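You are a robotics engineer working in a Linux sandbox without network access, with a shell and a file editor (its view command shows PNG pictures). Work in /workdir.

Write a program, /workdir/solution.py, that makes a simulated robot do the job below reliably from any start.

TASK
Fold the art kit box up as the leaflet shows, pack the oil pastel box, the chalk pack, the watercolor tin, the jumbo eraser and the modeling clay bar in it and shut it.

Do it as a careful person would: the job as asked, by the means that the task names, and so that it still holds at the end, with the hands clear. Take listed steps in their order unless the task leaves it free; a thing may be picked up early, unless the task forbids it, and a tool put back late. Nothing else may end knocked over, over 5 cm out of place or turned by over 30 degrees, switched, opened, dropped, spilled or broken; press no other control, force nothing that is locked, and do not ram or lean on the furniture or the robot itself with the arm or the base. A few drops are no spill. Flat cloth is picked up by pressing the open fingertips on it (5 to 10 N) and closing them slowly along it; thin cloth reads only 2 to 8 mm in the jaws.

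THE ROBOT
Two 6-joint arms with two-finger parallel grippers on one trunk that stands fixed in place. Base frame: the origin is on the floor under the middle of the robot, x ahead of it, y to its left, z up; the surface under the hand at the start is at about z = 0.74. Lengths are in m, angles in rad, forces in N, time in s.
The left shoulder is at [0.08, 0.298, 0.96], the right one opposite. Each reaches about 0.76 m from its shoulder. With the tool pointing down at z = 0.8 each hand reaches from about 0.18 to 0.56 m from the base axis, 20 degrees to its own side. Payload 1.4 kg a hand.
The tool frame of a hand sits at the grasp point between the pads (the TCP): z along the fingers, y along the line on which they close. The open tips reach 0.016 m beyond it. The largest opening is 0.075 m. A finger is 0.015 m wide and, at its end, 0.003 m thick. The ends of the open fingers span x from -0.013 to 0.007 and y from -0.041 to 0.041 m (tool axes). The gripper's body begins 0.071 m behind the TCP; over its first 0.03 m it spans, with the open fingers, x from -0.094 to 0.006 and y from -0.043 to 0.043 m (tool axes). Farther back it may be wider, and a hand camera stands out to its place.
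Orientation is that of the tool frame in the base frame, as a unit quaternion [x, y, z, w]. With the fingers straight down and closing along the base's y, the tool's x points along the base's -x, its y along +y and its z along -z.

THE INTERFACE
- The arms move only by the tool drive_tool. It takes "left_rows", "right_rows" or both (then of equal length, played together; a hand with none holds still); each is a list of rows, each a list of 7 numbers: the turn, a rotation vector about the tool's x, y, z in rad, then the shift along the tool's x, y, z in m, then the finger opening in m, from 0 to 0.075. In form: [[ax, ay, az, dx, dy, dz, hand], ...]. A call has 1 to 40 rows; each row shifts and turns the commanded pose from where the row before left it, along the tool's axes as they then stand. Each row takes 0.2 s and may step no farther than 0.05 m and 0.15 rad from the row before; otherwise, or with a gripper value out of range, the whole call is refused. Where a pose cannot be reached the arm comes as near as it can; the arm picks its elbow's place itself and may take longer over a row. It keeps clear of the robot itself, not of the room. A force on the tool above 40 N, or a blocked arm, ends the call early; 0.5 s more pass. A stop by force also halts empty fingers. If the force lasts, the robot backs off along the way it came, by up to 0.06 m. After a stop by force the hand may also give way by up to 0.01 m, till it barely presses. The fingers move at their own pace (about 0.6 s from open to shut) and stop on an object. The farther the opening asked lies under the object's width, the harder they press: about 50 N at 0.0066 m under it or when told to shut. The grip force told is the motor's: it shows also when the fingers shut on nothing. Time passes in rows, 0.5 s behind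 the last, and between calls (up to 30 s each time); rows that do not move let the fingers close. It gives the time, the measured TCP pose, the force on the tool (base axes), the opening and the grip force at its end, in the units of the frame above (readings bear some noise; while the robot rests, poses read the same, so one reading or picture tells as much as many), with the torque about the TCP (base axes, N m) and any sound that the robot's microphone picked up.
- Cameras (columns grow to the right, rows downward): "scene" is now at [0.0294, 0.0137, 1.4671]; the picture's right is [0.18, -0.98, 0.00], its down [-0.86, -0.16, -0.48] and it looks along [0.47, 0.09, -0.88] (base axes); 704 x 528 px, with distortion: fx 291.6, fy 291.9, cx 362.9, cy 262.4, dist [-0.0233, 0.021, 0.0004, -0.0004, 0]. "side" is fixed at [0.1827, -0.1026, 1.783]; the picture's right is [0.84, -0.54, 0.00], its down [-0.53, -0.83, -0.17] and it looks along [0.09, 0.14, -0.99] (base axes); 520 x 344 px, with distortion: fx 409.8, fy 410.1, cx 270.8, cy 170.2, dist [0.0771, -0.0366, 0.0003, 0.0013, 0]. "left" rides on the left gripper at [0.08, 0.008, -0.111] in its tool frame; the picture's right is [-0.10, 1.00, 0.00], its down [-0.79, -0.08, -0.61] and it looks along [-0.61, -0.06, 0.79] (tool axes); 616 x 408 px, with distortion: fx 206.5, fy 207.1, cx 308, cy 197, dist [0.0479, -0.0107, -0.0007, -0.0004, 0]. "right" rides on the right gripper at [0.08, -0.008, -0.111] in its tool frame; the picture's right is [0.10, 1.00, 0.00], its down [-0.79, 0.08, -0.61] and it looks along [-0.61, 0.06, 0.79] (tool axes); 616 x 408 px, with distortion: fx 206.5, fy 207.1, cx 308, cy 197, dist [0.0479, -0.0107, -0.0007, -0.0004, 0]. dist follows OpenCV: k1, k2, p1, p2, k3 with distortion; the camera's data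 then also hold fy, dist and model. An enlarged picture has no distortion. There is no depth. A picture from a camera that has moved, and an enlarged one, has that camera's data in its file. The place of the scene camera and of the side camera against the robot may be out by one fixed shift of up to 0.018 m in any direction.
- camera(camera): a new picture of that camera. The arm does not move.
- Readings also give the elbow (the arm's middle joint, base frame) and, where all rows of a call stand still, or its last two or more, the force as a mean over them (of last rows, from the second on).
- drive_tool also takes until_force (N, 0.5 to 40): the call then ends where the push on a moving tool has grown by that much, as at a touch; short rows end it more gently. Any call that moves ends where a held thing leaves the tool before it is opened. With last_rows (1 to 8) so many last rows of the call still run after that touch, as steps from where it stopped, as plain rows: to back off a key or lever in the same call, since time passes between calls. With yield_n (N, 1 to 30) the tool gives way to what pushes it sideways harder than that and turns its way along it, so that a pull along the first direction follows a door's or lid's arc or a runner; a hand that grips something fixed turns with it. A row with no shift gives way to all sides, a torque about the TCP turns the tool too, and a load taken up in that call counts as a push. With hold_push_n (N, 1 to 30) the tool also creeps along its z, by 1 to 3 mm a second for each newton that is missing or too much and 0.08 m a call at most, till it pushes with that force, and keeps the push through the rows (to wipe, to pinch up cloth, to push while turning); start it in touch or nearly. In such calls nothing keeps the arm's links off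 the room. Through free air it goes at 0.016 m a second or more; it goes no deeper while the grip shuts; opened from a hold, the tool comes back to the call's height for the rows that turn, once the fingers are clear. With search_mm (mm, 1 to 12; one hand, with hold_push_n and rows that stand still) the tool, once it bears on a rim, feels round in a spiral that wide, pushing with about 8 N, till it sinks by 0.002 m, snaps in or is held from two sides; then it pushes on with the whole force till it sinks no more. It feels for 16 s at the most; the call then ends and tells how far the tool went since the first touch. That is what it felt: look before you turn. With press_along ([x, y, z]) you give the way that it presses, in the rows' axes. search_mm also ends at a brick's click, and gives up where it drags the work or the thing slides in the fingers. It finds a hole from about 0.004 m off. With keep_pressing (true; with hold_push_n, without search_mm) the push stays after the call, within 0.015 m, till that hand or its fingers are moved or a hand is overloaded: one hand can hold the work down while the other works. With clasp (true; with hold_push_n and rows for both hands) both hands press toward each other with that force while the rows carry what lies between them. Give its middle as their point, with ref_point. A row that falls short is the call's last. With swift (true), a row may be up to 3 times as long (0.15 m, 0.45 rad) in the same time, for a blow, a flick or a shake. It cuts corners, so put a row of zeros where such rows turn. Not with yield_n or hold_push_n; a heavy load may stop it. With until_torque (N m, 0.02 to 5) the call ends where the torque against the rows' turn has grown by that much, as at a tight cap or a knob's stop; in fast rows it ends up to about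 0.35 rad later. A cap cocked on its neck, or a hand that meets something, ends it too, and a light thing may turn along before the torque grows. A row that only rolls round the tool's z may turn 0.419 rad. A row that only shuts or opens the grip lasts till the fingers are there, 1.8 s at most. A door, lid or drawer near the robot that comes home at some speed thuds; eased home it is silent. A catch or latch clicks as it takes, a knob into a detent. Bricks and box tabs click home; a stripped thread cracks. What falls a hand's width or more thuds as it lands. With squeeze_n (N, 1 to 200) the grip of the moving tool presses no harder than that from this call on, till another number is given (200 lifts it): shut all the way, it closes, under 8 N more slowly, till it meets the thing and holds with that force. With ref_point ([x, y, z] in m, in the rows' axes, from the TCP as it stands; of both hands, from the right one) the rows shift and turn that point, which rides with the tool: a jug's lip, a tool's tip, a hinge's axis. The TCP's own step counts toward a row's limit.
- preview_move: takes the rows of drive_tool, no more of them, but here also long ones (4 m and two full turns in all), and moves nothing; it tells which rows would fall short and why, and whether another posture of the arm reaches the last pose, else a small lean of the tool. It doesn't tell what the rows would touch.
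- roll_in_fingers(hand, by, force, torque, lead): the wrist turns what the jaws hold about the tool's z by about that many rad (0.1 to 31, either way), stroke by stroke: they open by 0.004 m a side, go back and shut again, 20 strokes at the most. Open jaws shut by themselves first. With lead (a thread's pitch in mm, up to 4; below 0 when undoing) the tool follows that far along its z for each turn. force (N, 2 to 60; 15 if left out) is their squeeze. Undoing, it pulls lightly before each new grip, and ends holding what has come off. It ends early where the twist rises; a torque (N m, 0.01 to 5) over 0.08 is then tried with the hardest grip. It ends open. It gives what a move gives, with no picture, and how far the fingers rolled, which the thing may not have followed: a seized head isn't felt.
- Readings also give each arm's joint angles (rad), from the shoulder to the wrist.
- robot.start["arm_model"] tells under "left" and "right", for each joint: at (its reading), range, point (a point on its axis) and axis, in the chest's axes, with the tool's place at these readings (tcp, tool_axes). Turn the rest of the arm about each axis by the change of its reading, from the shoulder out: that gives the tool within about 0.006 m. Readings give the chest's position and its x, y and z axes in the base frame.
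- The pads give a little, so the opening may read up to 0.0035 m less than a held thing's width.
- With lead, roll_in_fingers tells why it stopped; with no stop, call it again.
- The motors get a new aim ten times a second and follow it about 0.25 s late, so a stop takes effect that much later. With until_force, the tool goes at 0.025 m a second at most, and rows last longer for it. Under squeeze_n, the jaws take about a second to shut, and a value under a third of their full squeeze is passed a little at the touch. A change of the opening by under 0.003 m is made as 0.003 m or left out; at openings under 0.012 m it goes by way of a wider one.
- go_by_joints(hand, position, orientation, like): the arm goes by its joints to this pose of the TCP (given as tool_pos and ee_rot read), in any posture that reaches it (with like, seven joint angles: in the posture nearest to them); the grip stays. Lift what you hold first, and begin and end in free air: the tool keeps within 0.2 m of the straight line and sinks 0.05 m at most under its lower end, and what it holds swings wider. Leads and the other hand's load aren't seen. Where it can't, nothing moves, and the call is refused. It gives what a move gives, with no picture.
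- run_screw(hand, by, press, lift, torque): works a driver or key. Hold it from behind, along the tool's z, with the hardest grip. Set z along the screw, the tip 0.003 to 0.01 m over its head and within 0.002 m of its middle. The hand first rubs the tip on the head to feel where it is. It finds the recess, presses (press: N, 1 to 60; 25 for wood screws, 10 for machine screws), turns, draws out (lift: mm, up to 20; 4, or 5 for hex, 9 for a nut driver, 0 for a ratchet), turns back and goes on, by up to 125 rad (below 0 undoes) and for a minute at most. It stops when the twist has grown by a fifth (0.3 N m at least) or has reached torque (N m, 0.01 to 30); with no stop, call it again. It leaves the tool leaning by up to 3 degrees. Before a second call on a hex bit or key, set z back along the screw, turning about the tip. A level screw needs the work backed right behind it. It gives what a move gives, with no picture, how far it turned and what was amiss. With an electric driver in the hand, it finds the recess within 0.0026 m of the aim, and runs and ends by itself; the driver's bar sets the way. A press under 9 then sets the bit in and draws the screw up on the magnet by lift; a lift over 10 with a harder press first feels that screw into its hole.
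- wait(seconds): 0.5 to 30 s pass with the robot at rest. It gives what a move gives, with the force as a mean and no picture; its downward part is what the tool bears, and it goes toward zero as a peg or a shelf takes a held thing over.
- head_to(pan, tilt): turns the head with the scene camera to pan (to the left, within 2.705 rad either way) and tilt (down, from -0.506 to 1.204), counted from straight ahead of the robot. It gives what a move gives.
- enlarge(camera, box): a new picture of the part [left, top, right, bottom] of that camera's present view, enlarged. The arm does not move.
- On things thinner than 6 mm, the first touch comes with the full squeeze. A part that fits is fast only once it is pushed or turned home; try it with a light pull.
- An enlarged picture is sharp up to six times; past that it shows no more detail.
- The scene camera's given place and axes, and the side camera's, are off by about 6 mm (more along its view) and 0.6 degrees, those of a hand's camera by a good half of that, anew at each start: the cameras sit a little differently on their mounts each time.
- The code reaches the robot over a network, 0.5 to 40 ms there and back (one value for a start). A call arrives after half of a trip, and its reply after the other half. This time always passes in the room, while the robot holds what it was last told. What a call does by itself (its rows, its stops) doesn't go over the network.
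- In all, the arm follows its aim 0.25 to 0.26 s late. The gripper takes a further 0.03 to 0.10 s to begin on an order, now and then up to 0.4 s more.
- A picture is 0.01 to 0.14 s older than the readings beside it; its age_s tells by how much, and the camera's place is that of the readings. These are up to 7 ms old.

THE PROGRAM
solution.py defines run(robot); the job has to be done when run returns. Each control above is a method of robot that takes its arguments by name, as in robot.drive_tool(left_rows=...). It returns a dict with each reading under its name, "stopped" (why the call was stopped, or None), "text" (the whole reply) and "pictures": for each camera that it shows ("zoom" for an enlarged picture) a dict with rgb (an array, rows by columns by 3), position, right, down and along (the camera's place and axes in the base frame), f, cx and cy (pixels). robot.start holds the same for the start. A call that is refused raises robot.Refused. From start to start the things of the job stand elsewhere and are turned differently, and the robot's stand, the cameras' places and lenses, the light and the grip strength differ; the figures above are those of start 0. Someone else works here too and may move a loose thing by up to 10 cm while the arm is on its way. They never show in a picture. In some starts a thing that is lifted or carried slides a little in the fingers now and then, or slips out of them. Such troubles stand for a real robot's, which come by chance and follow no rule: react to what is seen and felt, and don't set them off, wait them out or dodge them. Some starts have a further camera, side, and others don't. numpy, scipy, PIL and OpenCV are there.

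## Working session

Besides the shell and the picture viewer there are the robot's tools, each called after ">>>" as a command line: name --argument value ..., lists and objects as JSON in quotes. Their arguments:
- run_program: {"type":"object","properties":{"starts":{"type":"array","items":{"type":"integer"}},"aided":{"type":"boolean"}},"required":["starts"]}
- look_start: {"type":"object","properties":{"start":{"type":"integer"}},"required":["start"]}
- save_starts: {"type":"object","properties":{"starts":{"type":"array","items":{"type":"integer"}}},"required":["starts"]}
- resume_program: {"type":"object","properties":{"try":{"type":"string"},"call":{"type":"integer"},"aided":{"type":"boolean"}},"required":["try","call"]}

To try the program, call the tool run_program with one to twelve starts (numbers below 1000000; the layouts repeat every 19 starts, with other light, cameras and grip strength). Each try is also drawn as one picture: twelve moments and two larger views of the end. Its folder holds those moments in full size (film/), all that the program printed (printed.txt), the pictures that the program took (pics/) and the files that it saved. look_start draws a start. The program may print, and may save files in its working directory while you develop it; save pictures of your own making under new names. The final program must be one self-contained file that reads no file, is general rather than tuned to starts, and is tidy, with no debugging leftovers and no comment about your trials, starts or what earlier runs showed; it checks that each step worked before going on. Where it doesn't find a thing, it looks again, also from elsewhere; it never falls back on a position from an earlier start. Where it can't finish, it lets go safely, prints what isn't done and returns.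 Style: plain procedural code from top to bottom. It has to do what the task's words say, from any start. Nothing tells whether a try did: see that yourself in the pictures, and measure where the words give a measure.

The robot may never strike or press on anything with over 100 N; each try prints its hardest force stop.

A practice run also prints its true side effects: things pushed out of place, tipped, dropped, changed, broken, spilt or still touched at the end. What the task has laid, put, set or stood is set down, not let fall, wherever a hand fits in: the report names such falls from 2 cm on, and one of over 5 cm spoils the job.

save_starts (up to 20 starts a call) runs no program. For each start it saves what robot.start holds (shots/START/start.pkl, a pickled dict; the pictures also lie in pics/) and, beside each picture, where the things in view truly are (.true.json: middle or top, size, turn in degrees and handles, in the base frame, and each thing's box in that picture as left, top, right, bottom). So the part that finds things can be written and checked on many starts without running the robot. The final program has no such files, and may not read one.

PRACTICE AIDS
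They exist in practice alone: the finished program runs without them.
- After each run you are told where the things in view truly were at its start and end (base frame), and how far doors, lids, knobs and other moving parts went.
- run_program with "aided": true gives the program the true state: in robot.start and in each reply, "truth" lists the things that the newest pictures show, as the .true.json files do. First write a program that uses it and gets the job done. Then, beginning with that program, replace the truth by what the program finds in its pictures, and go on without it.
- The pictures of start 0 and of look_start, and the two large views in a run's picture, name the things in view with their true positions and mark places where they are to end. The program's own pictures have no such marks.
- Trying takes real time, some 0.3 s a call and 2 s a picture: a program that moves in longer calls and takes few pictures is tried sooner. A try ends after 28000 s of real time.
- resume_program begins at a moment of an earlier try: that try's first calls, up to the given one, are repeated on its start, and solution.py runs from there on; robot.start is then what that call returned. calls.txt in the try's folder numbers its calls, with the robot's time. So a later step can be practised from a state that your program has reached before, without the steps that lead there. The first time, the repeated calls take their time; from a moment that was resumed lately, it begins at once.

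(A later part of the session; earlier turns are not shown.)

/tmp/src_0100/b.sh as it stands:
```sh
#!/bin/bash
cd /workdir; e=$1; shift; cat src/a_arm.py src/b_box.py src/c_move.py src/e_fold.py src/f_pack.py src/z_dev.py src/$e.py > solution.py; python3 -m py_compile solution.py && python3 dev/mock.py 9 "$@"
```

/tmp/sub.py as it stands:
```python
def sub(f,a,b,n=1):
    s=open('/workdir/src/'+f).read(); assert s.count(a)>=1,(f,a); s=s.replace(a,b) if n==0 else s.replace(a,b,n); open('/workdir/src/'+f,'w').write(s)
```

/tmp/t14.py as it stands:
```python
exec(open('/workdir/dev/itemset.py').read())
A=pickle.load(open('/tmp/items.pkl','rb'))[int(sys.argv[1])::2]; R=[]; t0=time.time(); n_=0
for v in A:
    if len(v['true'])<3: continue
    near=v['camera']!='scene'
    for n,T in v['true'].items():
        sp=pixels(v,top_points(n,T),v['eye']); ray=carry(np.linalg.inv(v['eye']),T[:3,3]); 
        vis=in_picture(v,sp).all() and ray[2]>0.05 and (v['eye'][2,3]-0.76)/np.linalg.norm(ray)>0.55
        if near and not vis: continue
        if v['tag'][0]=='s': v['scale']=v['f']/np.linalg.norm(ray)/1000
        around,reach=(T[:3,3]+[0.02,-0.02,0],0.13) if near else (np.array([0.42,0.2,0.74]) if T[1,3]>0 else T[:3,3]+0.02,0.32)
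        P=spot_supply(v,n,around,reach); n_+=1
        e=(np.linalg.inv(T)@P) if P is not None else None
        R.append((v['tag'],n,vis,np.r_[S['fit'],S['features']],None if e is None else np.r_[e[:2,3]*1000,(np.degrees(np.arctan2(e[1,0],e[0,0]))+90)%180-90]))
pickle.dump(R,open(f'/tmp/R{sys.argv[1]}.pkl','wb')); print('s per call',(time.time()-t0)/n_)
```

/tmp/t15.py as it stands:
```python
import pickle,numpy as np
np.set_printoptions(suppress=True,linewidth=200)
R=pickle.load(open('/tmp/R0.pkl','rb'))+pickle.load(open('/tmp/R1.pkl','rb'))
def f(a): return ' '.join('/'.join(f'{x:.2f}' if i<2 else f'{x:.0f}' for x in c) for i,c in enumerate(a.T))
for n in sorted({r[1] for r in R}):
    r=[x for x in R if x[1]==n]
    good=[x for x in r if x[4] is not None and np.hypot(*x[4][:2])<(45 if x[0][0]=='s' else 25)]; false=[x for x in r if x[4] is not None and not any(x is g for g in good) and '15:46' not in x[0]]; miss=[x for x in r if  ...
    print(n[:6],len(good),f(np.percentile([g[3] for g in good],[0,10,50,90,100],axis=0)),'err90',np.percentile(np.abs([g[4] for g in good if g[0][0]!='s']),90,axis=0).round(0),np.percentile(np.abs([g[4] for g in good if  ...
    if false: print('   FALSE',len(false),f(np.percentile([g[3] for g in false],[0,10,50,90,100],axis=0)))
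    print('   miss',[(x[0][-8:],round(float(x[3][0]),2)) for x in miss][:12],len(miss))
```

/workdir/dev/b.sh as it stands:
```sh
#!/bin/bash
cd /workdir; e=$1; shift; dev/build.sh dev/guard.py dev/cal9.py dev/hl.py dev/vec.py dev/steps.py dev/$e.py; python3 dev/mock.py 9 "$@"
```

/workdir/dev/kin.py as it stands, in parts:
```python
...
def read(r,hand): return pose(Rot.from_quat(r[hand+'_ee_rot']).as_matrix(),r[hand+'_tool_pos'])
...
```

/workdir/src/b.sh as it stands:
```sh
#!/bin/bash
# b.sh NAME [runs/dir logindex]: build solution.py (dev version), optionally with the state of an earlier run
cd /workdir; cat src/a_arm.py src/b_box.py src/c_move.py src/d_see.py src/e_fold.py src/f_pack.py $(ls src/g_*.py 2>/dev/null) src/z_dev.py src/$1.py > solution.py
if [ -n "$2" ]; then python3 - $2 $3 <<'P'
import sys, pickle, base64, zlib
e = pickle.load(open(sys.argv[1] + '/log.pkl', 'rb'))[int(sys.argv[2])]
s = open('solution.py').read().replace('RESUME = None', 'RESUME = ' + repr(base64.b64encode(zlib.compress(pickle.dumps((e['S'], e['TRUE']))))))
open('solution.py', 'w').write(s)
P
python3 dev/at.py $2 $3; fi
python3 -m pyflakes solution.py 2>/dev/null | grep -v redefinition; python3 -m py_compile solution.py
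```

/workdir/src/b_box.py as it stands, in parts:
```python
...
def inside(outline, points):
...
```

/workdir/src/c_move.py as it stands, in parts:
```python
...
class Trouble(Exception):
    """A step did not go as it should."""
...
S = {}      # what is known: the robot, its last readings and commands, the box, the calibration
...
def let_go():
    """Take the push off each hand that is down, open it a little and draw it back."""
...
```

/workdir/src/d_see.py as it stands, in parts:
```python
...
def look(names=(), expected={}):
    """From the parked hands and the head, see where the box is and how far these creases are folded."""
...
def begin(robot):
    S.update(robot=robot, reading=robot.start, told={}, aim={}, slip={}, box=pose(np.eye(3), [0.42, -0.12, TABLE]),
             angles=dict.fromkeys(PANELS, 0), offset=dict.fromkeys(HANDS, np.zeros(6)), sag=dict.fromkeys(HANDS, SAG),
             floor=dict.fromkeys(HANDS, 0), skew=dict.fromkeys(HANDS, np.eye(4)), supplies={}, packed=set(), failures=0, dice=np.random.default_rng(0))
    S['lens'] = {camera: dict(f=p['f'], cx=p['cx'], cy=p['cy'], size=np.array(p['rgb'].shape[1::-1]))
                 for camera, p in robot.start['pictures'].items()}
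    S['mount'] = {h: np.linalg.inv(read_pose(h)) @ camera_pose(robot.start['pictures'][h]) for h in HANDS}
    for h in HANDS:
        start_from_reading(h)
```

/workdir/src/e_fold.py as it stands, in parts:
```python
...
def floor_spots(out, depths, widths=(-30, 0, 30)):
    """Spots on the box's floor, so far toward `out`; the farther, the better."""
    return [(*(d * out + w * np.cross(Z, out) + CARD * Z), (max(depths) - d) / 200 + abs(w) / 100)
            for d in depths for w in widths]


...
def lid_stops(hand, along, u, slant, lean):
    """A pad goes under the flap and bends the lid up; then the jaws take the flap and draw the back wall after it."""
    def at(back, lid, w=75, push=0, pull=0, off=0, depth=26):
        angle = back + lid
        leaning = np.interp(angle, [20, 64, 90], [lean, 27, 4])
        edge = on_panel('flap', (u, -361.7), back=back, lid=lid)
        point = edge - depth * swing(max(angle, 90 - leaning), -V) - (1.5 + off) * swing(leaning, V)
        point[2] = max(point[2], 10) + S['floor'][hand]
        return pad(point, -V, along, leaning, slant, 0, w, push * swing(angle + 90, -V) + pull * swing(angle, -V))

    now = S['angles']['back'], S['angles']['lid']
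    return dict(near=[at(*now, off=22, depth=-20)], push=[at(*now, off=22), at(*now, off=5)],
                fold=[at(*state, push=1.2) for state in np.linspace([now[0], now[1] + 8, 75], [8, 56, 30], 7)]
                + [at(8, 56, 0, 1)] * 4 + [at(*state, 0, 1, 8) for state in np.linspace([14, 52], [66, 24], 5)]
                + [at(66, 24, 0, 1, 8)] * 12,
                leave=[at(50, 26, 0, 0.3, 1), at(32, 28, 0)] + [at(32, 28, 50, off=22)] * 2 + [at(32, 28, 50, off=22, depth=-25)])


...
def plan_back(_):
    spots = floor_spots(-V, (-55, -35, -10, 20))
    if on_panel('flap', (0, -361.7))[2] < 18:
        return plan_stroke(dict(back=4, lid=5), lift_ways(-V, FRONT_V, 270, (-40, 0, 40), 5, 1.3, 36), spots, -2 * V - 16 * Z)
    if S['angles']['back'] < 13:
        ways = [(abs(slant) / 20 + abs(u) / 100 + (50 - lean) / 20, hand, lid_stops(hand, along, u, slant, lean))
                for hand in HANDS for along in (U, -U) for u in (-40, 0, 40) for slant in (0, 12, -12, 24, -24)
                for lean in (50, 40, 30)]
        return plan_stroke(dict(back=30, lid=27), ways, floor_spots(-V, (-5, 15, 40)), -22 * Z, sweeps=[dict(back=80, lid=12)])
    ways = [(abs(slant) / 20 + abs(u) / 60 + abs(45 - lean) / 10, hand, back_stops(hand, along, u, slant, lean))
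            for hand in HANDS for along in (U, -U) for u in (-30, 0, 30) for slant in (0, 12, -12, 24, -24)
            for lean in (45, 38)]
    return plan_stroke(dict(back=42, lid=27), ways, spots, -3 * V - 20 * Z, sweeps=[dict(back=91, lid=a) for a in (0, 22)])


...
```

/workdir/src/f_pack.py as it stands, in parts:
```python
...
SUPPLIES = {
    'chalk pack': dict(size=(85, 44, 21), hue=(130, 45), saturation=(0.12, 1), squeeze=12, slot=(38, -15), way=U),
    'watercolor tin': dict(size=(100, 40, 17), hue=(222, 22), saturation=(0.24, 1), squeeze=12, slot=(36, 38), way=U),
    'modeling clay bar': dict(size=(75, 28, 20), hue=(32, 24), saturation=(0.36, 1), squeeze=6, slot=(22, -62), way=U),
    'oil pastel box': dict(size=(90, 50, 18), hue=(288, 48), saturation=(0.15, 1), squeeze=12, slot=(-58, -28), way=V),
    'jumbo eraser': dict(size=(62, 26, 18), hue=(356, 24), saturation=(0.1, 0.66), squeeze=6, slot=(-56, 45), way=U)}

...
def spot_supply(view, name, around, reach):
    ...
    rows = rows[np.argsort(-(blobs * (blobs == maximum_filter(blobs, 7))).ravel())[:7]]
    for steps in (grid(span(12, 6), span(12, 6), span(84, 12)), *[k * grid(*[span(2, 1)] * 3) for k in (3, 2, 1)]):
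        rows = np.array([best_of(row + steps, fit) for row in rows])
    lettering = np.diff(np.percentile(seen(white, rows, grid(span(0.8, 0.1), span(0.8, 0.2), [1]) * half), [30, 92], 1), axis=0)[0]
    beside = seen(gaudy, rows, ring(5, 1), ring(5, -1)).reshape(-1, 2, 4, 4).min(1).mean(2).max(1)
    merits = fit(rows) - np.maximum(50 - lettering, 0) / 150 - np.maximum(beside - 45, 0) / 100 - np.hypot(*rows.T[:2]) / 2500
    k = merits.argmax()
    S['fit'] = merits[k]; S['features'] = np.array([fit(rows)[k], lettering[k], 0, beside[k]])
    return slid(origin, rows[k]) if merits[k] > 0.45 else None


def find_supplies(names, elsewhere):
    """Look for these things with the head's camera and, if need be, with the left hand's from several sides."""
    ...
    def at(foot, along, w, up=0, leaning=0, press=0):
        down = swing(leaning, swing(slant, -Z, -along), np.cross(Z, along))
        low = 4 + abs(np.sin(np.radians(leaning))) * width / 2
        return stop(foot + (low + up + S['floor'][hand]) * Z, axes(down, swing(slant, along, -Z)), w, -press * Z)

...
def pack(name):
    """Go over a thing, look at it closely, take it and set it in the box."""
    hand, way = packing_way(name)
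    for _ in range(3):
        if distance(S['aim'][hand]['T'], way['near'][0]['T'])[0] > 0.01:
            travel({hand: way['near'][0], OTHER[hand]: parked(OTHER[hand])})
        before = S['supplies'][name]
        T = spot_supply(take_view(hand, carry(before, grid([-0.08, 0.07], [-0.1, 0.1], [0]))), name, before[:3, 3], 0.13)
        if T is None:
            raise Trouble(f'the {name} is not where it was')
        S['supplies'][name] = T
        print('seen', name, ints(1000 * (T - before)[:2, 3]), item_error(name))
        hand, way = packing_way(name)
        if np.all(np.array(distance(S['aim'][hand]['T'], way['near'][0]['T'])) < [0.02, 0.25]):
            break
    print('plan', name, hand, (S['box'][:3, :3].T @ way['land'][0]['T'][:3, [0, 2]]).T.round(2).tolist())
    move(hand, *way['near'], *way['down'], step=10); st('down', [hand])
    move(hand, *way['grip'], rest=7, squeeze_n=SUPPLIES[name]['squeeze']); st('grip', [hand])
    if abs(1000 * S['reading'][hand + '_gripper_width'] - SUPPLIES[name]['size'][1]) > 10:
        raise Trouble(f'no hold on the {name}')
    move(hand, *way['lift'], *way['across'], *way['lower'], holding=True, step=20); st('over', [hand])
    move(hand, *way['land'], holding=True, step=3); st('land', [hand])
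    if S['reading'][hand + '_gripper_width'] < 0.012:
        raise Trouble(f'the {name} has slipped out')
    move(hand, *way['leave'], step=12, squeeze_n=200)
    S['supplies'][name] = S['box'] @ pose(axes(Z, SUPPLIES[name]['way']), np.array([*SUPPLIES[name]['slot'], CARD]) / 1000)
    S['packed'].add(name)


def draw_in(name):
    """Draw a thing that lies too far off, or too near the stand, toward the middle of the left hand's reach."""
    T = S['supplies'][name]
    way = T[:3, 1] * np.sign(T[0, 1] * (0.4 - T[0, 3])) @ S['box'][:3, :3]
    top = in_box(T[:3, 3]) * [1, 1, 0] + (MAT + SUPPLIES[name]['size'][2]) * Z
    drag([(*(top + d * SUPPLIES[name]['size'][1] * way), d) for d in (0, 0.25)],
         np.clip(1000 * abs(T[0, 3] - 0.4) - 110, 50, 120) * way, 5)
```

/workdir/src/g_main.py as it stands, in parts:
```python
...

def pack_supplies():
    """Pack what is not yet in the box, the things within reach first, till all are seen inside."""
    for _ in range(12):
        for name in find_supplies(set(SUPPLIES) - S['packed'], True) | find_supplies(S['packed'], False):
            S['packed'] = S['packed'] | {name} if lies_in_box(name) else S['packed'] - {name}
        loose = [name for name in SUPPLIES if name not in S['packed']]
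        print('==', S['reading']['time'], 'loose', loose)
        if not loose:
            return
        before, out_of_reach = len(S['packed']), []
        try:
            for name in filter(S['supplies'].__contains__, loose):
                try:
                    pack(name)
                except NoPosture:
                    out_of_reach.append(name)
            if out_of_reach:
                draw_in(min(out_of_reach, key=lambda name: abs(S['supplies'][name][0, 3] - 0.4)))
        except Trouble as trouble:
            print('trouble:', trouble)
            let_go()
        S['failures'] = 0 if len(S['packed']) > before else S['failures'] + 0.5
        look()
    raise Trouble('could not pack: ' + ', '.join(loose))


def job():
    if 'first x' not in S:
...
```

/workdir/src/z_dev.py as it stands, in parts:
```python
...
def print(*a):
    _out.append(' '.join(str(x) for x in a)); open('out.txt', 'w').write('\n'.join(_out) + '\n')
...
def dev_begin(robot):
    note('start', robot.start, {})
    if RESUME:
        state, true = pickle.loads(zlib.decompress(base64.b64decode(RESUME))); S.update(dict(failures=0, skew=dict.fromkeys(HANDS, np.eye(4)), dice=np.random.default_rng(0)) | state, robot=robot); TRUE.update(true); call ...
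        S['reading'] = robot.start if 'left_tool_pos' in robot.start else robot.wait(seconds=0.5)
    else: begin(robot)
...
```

View /tmp/m.png

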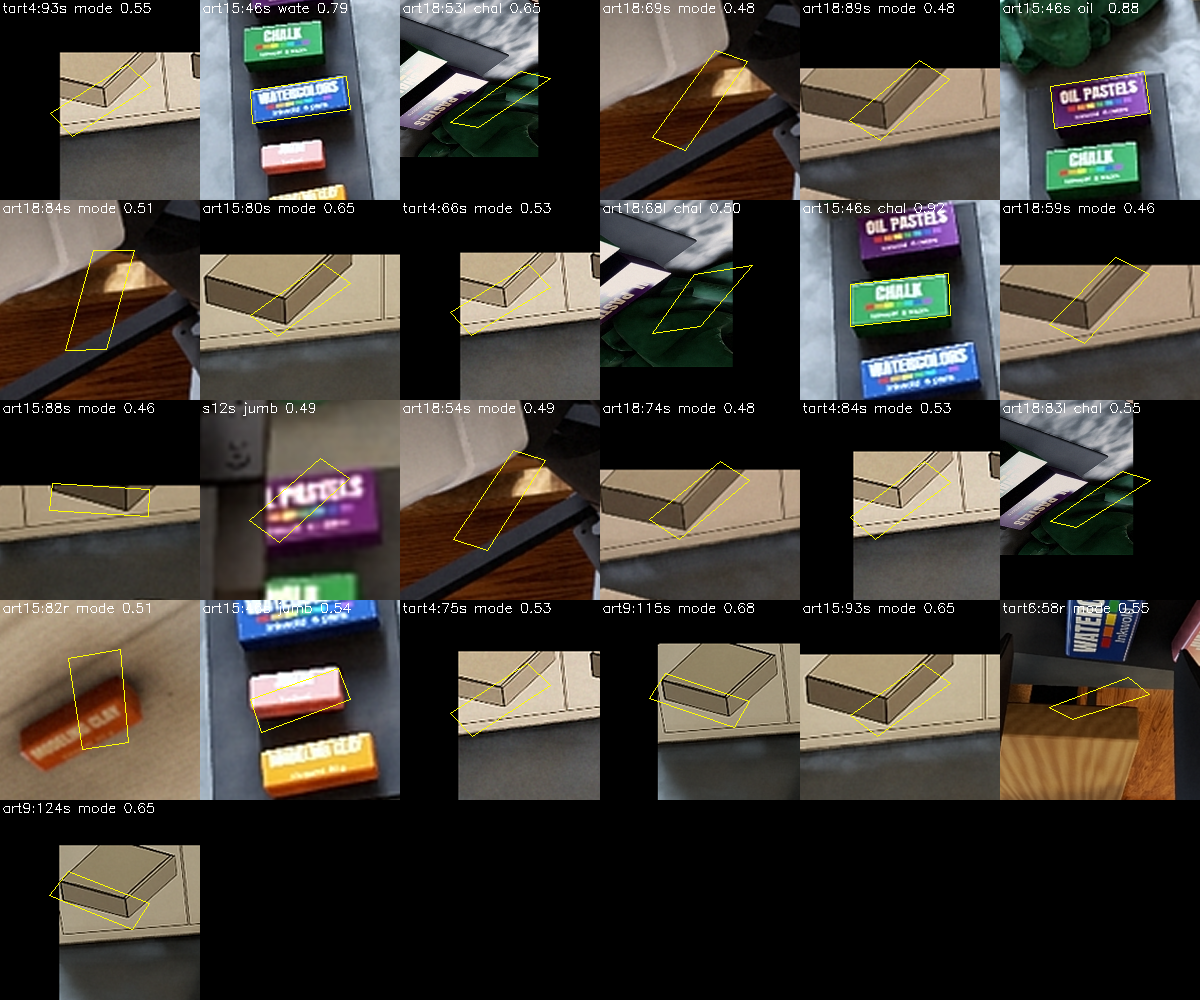

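```bash
cd /workdir; python3 - <<'E'
exec(open('/tmp/sub.py').read())
f='f_pack.py'
sub(f,"saturation=(0.36, 1)","saturation=(0.47, 1)")
sub(f,"merits[k] > 0.45","merits[k] > 0.55")
# close look may fail through glare
sub(f,"""        if T is None:
            raise Trouble(f'the {name} is not where it was')
        S['supplies'][name] = T
""","""        if T is None and name not in S['missed']:
            S['missed'].add(name)
            raise Trouble(f'the {name} is not where it was')
        if T is None:
            break
        S['supplies'][name] = T
""")
sub(f,"""         np.clip(1000 * abs(T[0, 3] - 0.4) - 110, 50, 120) * way, 5)""","""         np.clip(1300 * abs(T[0, 3] - 0.4) - 150, 60, 140) * way, 6)""")
sub('d_see.py',"packed=set(),","packed=set(), missed=set(),")
sub('z_dev.py',"dict(failures=0,","dict(failures=0, missed=set(),")
sub('e_fold.py',"floor_spots(-V, (-5, 15, 40)), -22 * Z","floor_spots(-V, (-5, 15, 40)), -20 * Z")
sub('e_fold.py',"at(*state, 0, 1, 8) for","at(*state, 0, 1, 7.5) for")
sub('e_fold.py',"[at(66, 24, 0, 1, 8)]","[at(66, 24, 0, 1, 7.5)]")
s=open('/workdir/src/g_main.py').read()
a=s.index('def pack_supplies'); b=s.index('def job')
s=s[:a]+'''def pack_supplies():
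    """Pack what is not yet in the box, the things within reach first, till all are seen inside."""
    for _ in range(12):
        seen = find_supplies(set(SUPPLIES) - S['packed'], True) | find_supplies(S['packed'], False)
        S['packed'] = S['packed'] - set(seen) | set(filter(lies_in_box, seen))
        loose = [name for name in SUPPLIES if name not in S['packed']]
        print('==', S['reading']['time'], 'loose', loose)
        if not loose:
            return
        before, out_of_reach = len(S['packed']), []
        try:
            for name in filter(seen.__contains__, sorted(loose, key=S['missed'].__contains__)):
                try:
                    pack(name)
                except NoPosture:
                    out_of_reach.append(name)
            if out_of_reach:
                draw_in(min(out_of_reach, key=lambda name: abs(S['supplies'][name][0, 3] - 0.4)))
        except Trouble as trouble:
            print('trouble:', trouble)
            let_go()
        S['failures'] = 0 if len(S['packed']) > before else S['failures'] + 0.5
        look()
    raise Trouble('could not pack: ' + ', '.join(loose))


'''+s[b:]
open('/workdir/src/g_main.py','w').write(s)
E
(python3 /tmp/t14.py 0 & python3 /tmp/t14.py 1; wait); python3 /tmp/t15.py | cut -c1-250; src/b.sh x8
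```

```text
s per call 0.1268940572816182
s per call 0.15196956458844638
chalk  78 0.61/0.81/0.91/0.97/0.97 0.62/0.84/0.96/0.98/0.99 74/94/132/158/201 0/0/0/0/0 4/6/24/38/40 err90 [6. 5. 2.] [13. 18. 13.]
   FALSE 1 0.65/0.65/0.65/0.65/0.65 0.76/0.76/0.76/0.76/0.76 41/41/41/41/41 0/0/0/0/0 14/14/14/14/14
   miss [('s2s', 0.49), ('s18s', 0.31), ('rt15:75s', 0.23), ('rt18:69s', 0.32), ('rt18:83l', 0.55), ('s10l', 0.45), ('s13l', 0.15), ('rt15:54s', 0.23), ('rt18:54s', 0.32), ('rt18:68l', 0.5), ('rt18:84s', 0.29)] 11
jumbo  84 0.55/0.66/0.85/0.94/0.98 0.60/0.74/0.94/0.98/0.99 18/42/61/78/198 0/0/0/0/0 3/5/11/56/76 err90 [5. 5. 1.] [13. 21. 15.]
   miss [('s3s', 0.31), ('s12s', 0.49), ('s18s', 0.53), ('rt15:46s', 0.54), ('rt15:68s', 0.53), ('rt15:75s', 0.29), ('rt15:88s', 0.32), ('s9l', 0.51), ('s12l', 0.55), ('s16l', 0.5), ('rt15:47s', 0.4), ('rt15:54s', 0.3)] 14
modeli 79 0.55/0.71/0.91/0.95/0.97 0.56/0.76/0.94/0.99/0.99 63/84/142/174/219 0/0/0/0/0 2/4/13/45/71 err90 [4. 4. 3.] [12. 22. 10.]
   FALSE 3 0.58/0.58/0.59/0.61/0.61 0.74/0.74/0.75/0.78/0.79 26/30/45/74/82 0/0/0/0/0 27/28/32/35/36
   miss [('s0s', 0.4), ('s3s', 0.09), ('s8s', 0.45), ('s10s', 0.46), ('s11s', 0.4), ('s12s', 0.03), ('s15s', 0.48), ('rt18:69s', 0.53), ('s1l', 0.22), ('s2l', 0.55), ('s17l', 0.38), ('rt15:54s', 0.32)] 14
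oil pa 52 0.59/0.63/0.87/0.94/0.97 0.69/0.85/0.96/0.97/0.98 103/131/164/217/221 0/0/0/0/0 4/8/16/41/82 err90 [4. 4. 2.] [11. 22.  5.]
   miss [('s4s', 0.47), ('s5s', 0.45), ('s12s', 0.41), ('art4:46s', 0.43), ('art4:48s', 0.44), ('art4:69s', 0.44), ('art4:71s', 0.43), ('art4:78s', 0.44), ('art4:80s', 0.43), ('art4:87s', 0.44), ('art4:89s', 0.43), ('rt15:72l', 0.26)] 21
waterc 98 0.58/0.72/0.89/0.94/0.96 0.59/0.75/0.92/0.96/0.97 102/130/158/187/218 0/0/0/0/0 3/7/19/36/47 err90 [5. 4. 4.] [12. 17. 16.]
   miss [('s3s', 0.37), ('s18s', 0.53), ('rt15:75s', 0.11), ('rt15:88s', 0.14), ('art6:51r', 0.53), ('rt15:54s', 0.11)] 6
```

```bash
cd /workdir; sed -i 's/saturation=(0.47, 1)/saturation=(0.42, 1)/; s/hue=(356, 24)/hue=(352, 30)/' src/f_pack.py; src/b.sh x8; cat dev/oo.sh dev/o.sh
```

```text
#!/bin/bash
# oo.sh N: the outputs of the last N runs, in short
cd /workdir; for d in $(ls -dt runs/*|head -$1); do echo $d $(ls -l --time-style=full-iso $d/out.txt | awk '{print substr($7,1,8)}'); cut -c1-${3:-220} $d/out.txt | grep -v "${2:-^$}"; done
#!/bin/bash
cd /workdir; d=$(ls -dt runs/*|head -1); echo $d; cut -c1-${1:-230} $d/out.txt
```

>>> run_program --starts '[9,10,12,18]' --aided true

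```text
start 9: the program ran to its end; ended at 978 s after 467 calls; force stops 0; side effects: none; picture: runs/094_start9/film.png
truly, at the start (base frame, m): art kit box middle [0.394, -0.123, 0.741], turned 172.0 degrees; oil pastel box middle [0.494, 0.243, 0.754], turned -76.0 degrees; art kit box inside top [0.394, -0.125, 0.743], turned 172.0 degrees; chalk pack middle [0.416, 0.239, 0.755], turned -80.0 degrees; watercolor tin middle [0.347, 0.213, 0.753], turned -76.0 degrees; jumbo eraser middle [0.281, 0.212, 0.754], turned -80.0 degrees; modeling clay bar middle [0.227, 0.188, 0.755], turned -76.0 degrees; art kit box right side middle [0.257, -0.105, 0.741], turned to 0.0 degrees (shut 90.0, open 0.0); art kit box right front ear middle [0.273, 0.012, 0.741], turned to -0.0 degrees (shut 90.0, open 0.0); art kit box front wall middle [0.41, -0.006, 0.741], turned to -0.0 degrees (shut 90.0, open 0.0); art kit box wall top middle [0.414, 0.024, 0.741], turned to -0.0 degrees (shut 90.0, open 0.0); supplies mat middle [0.366, 0.223, 0.742], turned -78.0 degrees; art kit box right back ear middle [0.242, -0.221, 0.741], turned to 0.0 degrees (shut 90.0, open 0.0); art kit box inner wall middle [0.418, 0.053, 0.741], turned to -0.0 degrees (shut 90.0, open 0.0); art kit box back wall middle [0.378, -0.24, 0.741], turned to -0.0 degrees (shut 90.0, open 0.0); art kit box left front ear middle [0.546, -0.025, 0.741], turned to -0.0 degrees (shut 90.0, open 0.0)
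truly, at the end (base frame, m): art kit box middle [0.408, -0.071, 0.741], turned 154.0 degrees; oil pastel box middle [0.494, 0.243, 0.754], turned -76.0 degrees; art kit box inside top [0.407, -0.072, 0.743], turned 154.0 degrees; chalk pack middle [0.416, 0.239, 0.755], turned -80.0 degrees; watercolor tin middle [0.347, 0.213, 0.753], turned -76.0 degrees; jumbo eraser middle [0.281, 0.212, 0.754], turned -80.0 degrees; modeling clay bar middle [0.227, 0.188, 0.755], turned -76.0 degrees; art kit box lid flap middle [0.282, -0.329, 0.888], turned to 0.1 degrees (shut 90.0, open 0.0); supplies mat middle [0.366, 0.223, 0.742], turned -78.0 degrees; art kit box left lid wing middle [0.431, -0.315, 0.818], turned to 0.1 degrees (shut 90.0, open 0.0); art kit box lid middle [0.318, -0.256, 0.816], turned to 24.1 degrees (shut 90.0, open 0.0); art kit box right front ear middle [0.372, 0.045, 0.768], turned to 89.6 degrees (shut 90.0, open 0.0); art kit box right lid wing middle [0.202, -0.203, 0.818], turned to 0.1 degrees (shut 90.0, open 0.0); art kit box wall top middle [0.446, 0.009, 0.795], turned to 81.4 degrees (shut 90.0, open 0.0); art kit box front wall middle [0.448, 0.012, 0.768], turned to 89.5 degrees (shut 90.0, open 0.0); art kit box inner wall middle [0.445, 0.005, 0.769], turned to 97.7 degrees (shut 90.0, open 0.0)
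truly, parts that move: art kit box right side turns from 90 (shut) to 0 (open) degrees: 0 at the start, 0 to 160.3 on the way, 89.9 at the end; art kit box right front ear turns from 90 (shut) to 0 (open) degrees: -0 at the start, -76.3 to 158.6 on the way, 89.6 at the end; art kit box front wall turns from 90 (shut) to 0 (open) degrees: -0 at the start, -0 to 90.8 on the way, 89.5 at the end; art kit box wall top turns from 90 (shut) to 0 (open) degrees: -0 at the start, -0 to 91.2 on the way, 81.4 at the end; art kit box right back ear turns from 90 (shut) to 0 (open) degrees: 0 at the start, -76.3 to 160.8 on the way, 84.6 at the end; art kit box inner wall turns from 90 (shut) to 0 (open) degrees: -0 at the start, -0 to 110.2 on the way, 97.7 at the end; art kit box back wall turns from 90 (shut) to 0 (open) degrees: -0 at the start, -0 to 56 on the way, 17.8 at the end; art kit box left front ear turns from 90 (shut) to 0 (open) degrees: -0 at the start, -75.8 to 154.6 on the way, 89.6 at the end

start 10: the program ran to its end; ended at 452 s after 219 calls; force stops 0; side effects: none; picture: runs/094_start10/film.png
truly, at the start (base frame, m): art kit box middle [0.347, -0.227, 0.741], turned 155.0 degrees; oil pastel box middle [0.243, 0.096, 0.754], turned 93.0 degrees; art kit box inside top [0.346, -0.229, 0.743], turned 155.0 degrees; chalk pack middle [0.321, 0.084, 0.755], turned 89.0 degrees; watercolor tin middle [0.394, 0.097, 0.753], turned 93.0 degrees; jumbo eraser middle [0.458, 0.086, 0.754], turned 89.0 degrees; modeling clay bar middle [0.516, 0.098, 0.755], turned 93.0 degrees; supplies mat middle [0.373, 0.091, 0.742], turned 91.0 degrees; art kit box front wall middle [0.398, -0.12, 0.741], turned to -0.0 degrees (shut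 90.0, open 0.0); art kit box right side middle [0.222, -0.168, 0.741], turned to 0.0 degrees (shut 90.0, open 0.0); art kit box back wall middle [0.296, -0.334, 0.741], turned to -0.0 degrees (shut 90.0, open 0.0); art kit box wall top middle [0.41, -0.093, 0.741], turned to -0.0 degrees (shut 90.0, open 0.0); art kit box left side middle [0.472, -0.286, 0.741], turned to 0.0 degrees (shut 90.0, open 0.0); art kit box right front ear middle [0.273, -0.062, 0.741], turned to -0.0 degrees (shut 90.0, open 0.0); art kit box right back ear middle [0.172, -0.274, 0.741], turned to 0.0 degrees (shut 90.0, open 0.0); art kit box inner wall middle [0.423, -0.067, 0.741], turned to -0.0 degrees (shut 90.0, open 0.0)
truly, at the end (base frame, m): art kit box middle [0.396, -0.191, 0.741], turned -173.0 degrees; oil pastel box middle [0.239, 0.1, 0.754], turned 95.0 degrees; art kit box inside top [0.397, -0.193, 0.743], turned -173.0 degrees; chalk pack middle [0.318, 0.092, 0.755], turned 90.0 degrees; watercolor tin middle [0.39, 0.107, 0.753], turned 94.0 degrees; jumbo eraser middle [0.455, 0.098, 0.754], turned 90.0 degrees; modeling clay bar middle [0.512, 0.112, 0.755], turned 94.0 degrees; art kit box right lid wing middle [0.298, -0.44, 0.742], turned to 0.1 degrees (shut 90.0, open 0.0); art kit box lid flap middle [0.437, -0.529, 0.742], turned to 0.0 degrees (shut 90.0, open 0.0); art kit box lid middle [0.424, -0.421, 0.741], turned to 0.0 degrees (shut 90.0, open 0.0); art kit box right back ear middle [0.273, -0.324, 0.742], turned to 0.1 degrees (shut 90.0, open 0.0); supplies mat middle [0.369, 0.101, 0.742], turned 93.0 degrees; art kit box back wall middle [0.41, -0.309, 0.741], turned to -0.0 degrees (shut 90.0, open 0.0); art kit box left lid wing middle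 [0.551, -0.409, 0.742], turned to 0.1 degrees (shut 90.0, open 0.0); art kit box left back ear middle [0.539, -0.285, 0.769], turned to -42.8 degrees (shut 90.0, open 0.0); art kit box right side middle [0.259, -0.208, 0.742], turned to 0.1 degrees (shut 90.0, open 0.0)
truly, parts that move: art kit box front wall turns from 90 (shut) to 0 (open) degrees: -0 at the start, -0 to 0.9 on the way, 0.2 at the end; art kit box right side turns from 90 (shut) to 0 (open) degrees: 0 at the start, 0 to 0.1 on the way, 0.1 at the end; art kit box back wall turns from 90 (shut) to 0 (open) degrees: -0 at the start, -0.3 to 0.1 on the way, -0 at the end; art kit box wall top turns from 90 (shut) to 0 (open) degrees: -0 at the start, -0 to 0.2 on the way, 0.2 at the end; art kit box left side turns from 90 (shut) to 0 (open) degrees: 0 at the start, 0 to 160.7 on the way, 91.6 at the end; art kit box right front ear turns from 90 (shut) to 0 (open) degrees: -0 at the start, -0 to 1.2 on the way, 1.1 at the end; art kit box right back ear turns from 90 (shut) to 0 (open) degrees: 0 at the start, 0 to 0.1 on the way, 0.1 at the end; art kit box inner wall turns from 90 (shut) to 0 (open) degrees: -0 at the start, -0 to 0.1 on the way, 0.1 at the end

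start 12: the program ran to its end; ended at 216 s after 151 calls; force stops 0; side effects: none; picture: runs/094_start12/film.png
truly, at the start (base frame, m): art kit box middle [0.463, -0.25, 0.741], turned 179.0 degrees; oil pastel box middle [0.58, 0.148, 0.754], turned -88.0 degrees; art kit box inside top [0.463, -0.252, 0.743], turned 179.0 degrees; chalk pack middle [0.501, 0.16, 0.755], turned -92.0 degrees; watercolor tin middle [0.429, 0.147, 0.753], turned -88.0 degrees; jumbo eraser middle [0.364, 0.159, 0.754], turned -92.0 degrees; modeling clay bar middle [0.307, 0.146, 0.755], turned -88.0 degrees; supplies mat middle [0.449, 0.153, 0.742], turned -90.0 degrees; art kit box right front ear middle [0.326, -0.131, 0.741], turned to -0.0 degrees (shut 90.0, open 0.0); art kit box right side middle [0.325, -0.248, 0.741], turned to 0.0 degrees (shut 90.0, open 0.0); art kit box front wall middle [0.464, -0.132, 0.741], turned to -0.0 degrees (shut 90.0, open 0.0); art kit box wall top middle [0.465, -0.102, 0.741], turned to -0.0 degrees (shut 90.0, open 0.0); art kit box inner wall middle [0.465, -0.072, 0.741], turned to -0.0 degrees (shut 90.0, open 0.0); art kit box right back ear middle [0.324, -0.366, 0.741], turned to 0.0 degrees (shut 90.0, open 0.0); art kit box back wall middle [0.462, -0.368, 0.741], turned to -0.0 degrees (shut 90.0, open 0.0); art kit box left front ear middle [0.602, -0.134, 0.741], turned to -0.0 degrees (shut 90.0, open 0.0)
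truly, at the end (base frame, m): art kit box middle [0.404, -0.181, 0.741], turned 179.0 degrees; oil pastel box middle [0.58, 0.148, 0.754], turned -88.0 degrees; art kit box inside top [0.404, -0.183, 0.743], turned 179.0 degrees; chalk pack middle [0.501, 0.16, 0.755], turned -92.0 degrees; watercolor tin middle [0.429, 0.147, 0.753], turned -88.0 degrees; jumbo eraser middle [0.364, 0.159, 0.754], turned -92.0 degrees; modeling clay bar middle [0.307, 0.146, 0.755], turned -88.0 degrees; art kit box left side middle [0.541, -0.184, 0.748], turned to 15.1 degrees (shut 90.0, open 0.0); art kit box right side middle [0.265, -0.178, 0.742], turned to 0.1 degrees (shut 90.0, open 0.0); art kit box front wall middle [0.406, -0.063, 0.742], turned to 0.0 degrees (shut 90.0, open 0.0); art kit box right front ear middle [0.268, -0.061, 0.742], turned to -0.0 degrees (shut 90.0, open 0.0); art kit box left back ear middle [0.538, -0.301, 0.748], turned to 0.1 degrees (shut 90.0, open 0.0); art kit box left front ear middle [0.543, -0.066, 0.748], turned to -0.0 degrees (shut 90.0, open 0.0); art kit box wall top middle [0.406, -0.033, 0.742], turned to 0.0 degrees (shut 90.0, open 0.0); art kit box back wall middle [0.401, -0.299, 0.741], turned to 0.0 degrees (shut 90.0, open 0.0); art kit box right back ear middle [0.263, -0.296, 0.742], turned to 0.1 degrees (shut 90.0, open 0.0)
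truly, parts that move: art kit box right front ear turns from 90 (shut) to 0 (open) degrees: -0 at the start, -0 to -0 on the way, -0 at the end; art kit box right side turns from 90 (shut) to 0 (open) degrees: 0 at the start, 0 to 0.1 on the way, 0.1 at the end; art kit box front wall turns from 90 (shut) to 0 (open) degrees: -0 at the start, -0 to -0 on the way, 0 at the end; art kit box wall top turns from 90 (shut) to 0 (open) degrees: -0 at the start, -0 to -0 on the way, 0 at the end; art kit box inner wall turns from 90 (shut) to 0 (open) degrees: -0 at the start, -0 to -0 on the way, 0 at the end; art kit box right back ear turns from 90 (shut) to 0 (open) degrees: 0 at the start, 0 to 0.1 on the way, 0.1 at the end; art kit box back wall turns from 90 (shut) to 0 (open) degrees: -0 at the start, -0 to -0 on the way, 0 at the end; art kit box left front ear turns from 90 (shut) to 0 (open) degrees: -0 at the start, -0 to -0 on the way, -0 at the end

start 18: the program ran to its end; ended at 1359 s after 828 calls; force stops 1, the hardest at 40 N; side effects: none; picture: runs/094_start18/film.png
truly, at the start (base frame, m): art kit box middle [0.488, -0.094, 0.741], turned 153.0 degrees; oil pastel box middle [0.667, 0.253, 0.754], turned -80.0 degrees; art kit box inside top [0.488, -0.095, 0.743], turned 153.0 degrees; chalk pack middle [0.588, 0.254, 0.755], turned -84.0 degrees; watercolor tin middle [0.517, 0.233, 0.753], turned -80.0 degrees; jumbo eraser middle [0.452, 0.236, 0.754], turned -84.0 degrees; modeling clay bar middle [0.396, 0.216, 0.755], turned -80.0 degrees; art kit box right back ear middle [0.312, -0.137, 0.741], turned to 0.0 degrees (shut 90.0, open 0.0); art kit box right side middle [0.365, -0.032, 0.741], turned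 to 0.0 degrees (shut 90.0, open 0.0); art kit box right front ear middle [0.417, 0.073, 0.741], turned to -0.0 degrees (shut 90.0, open 0.0); supplies mat middle [0.537, 0.241, 0.742], turned -82.0 degrees; art kit box right lid wing middle [0.269, -0.247, 0.741], turned to 0.0 degrees (shut 90.0, open 0.0); art kit box back wall middle [0.436, -0.2, 0.741], turned to -0.0 degrees (shut 90.0, open 0.0); art kit box lid middle [0.385, -0.301, 0.741], turned to -0.0 degrees (shut 90.0, open 0.0); art kit box inner wall middle [0.568, 0.065, 0.741], turned to -0.0 degrees (shut 90.0, open 0.0); art kit box wall top middle [0.555, 0.039, 0.741], turned to -0.0 degrees (shut 90.0, open 0.0)
truly, at the end (base frame, m): art kit box middle [0.435, -0.093, 0.741], turned 154.0 degrees; oil pastel box middle [0.363, -0.092, 0.752], turned 64.0 degrees; art kit box inside top [0.434, -0.095, 0.743], turned 154.0 degrees; chalk pack middle [0.456, -0.121, 0.753], turned -27.0 degrees; watercolor tin middle [0.48, -0.072, 0.751], turned 155.0 degrees; jumbo eraser middle [0.398, -0.022, 0.752], turned 155.0 degrees; modeling clay bar middle [0.422, -0.16, 0.753], turned -20.0 degrees; supplies mat middle [0.537, 0.241, 0.742], turned -82.0 degrees; art kit box lid middle [0.388, -0.189, 0.867], turned to 51.7 degrees (shut 90.0, open 0.0); art kit box lid flap middle [0.403, -0.158, 0.967], turned to 31.8 degrees (shut 90.0, open 0.0); art kit box left lid wing middle [0.491, -0.216, 0.866], turned to 96.8 degrees (shut 90.0, open 0.0); art kit box right front ear middle [0.4, 0.022, 0.768], turned to 89.6 degrees (shut 90.0, open 0.0); art kit box left back ear middle [0.469, -0.21, 0.768], turned to 86.8 degrees (shut 90.0, open 0.0); art kit box back wall middle [0.387, -0.191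, 0.762], turned to 50.9 degrees (shut 90.0, open 0.0); art kit box right lid wing middle [0.303, -0.124, 0.866], turned to 96.4 degrees (shut 90.0, open 0.0); art kit box wall top middle [0.474, -0.014, 0.795], turned to 84.0 degrees (shut 90.0, open 0.0)
truly, parts that move: art kit box right back ear turns from 90 (shut) to 0 (open) degrees: 0 at the start, -76.7 to 163.2 on the way, 87.8 at the end; art kit box right side turns from 90 (shut) to 0 (open) degrees: 0 at the start, 0 to 160.5 on the way, 90.7 at the end; art kit box right front ear turns from 90 (shut) to 0 (open) degrees: -0 at the start, -76.7 to 160 on the way, 89.6 at the end; art kit box right lid wing turns from 90 (shut) to 0 (open) degrees: 0 at the start, 0 to 172 on the way, 96.4 at the end; art kit box back wall turns from 90 (shut) to 0 (open) degrees: -0 at the start, -0 to 90.5 on the way, 50.9 at the end; art kit box lid turns from 90 (shut) to 0 (open) degrees: -0 at the start, -0.1 to 91 on the way, 51.7 at the end; art kit box inner wall turns from 90 (shut) to 0 (open) degrees: -0 at the start, -1.6 to 110.3 on the way, 95.2 at the end; art kit box wall top turns from 90 (shut) to 0 (open) degrees: -0 at the start, -0 to 100.8 on the way, 84 at the end
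```

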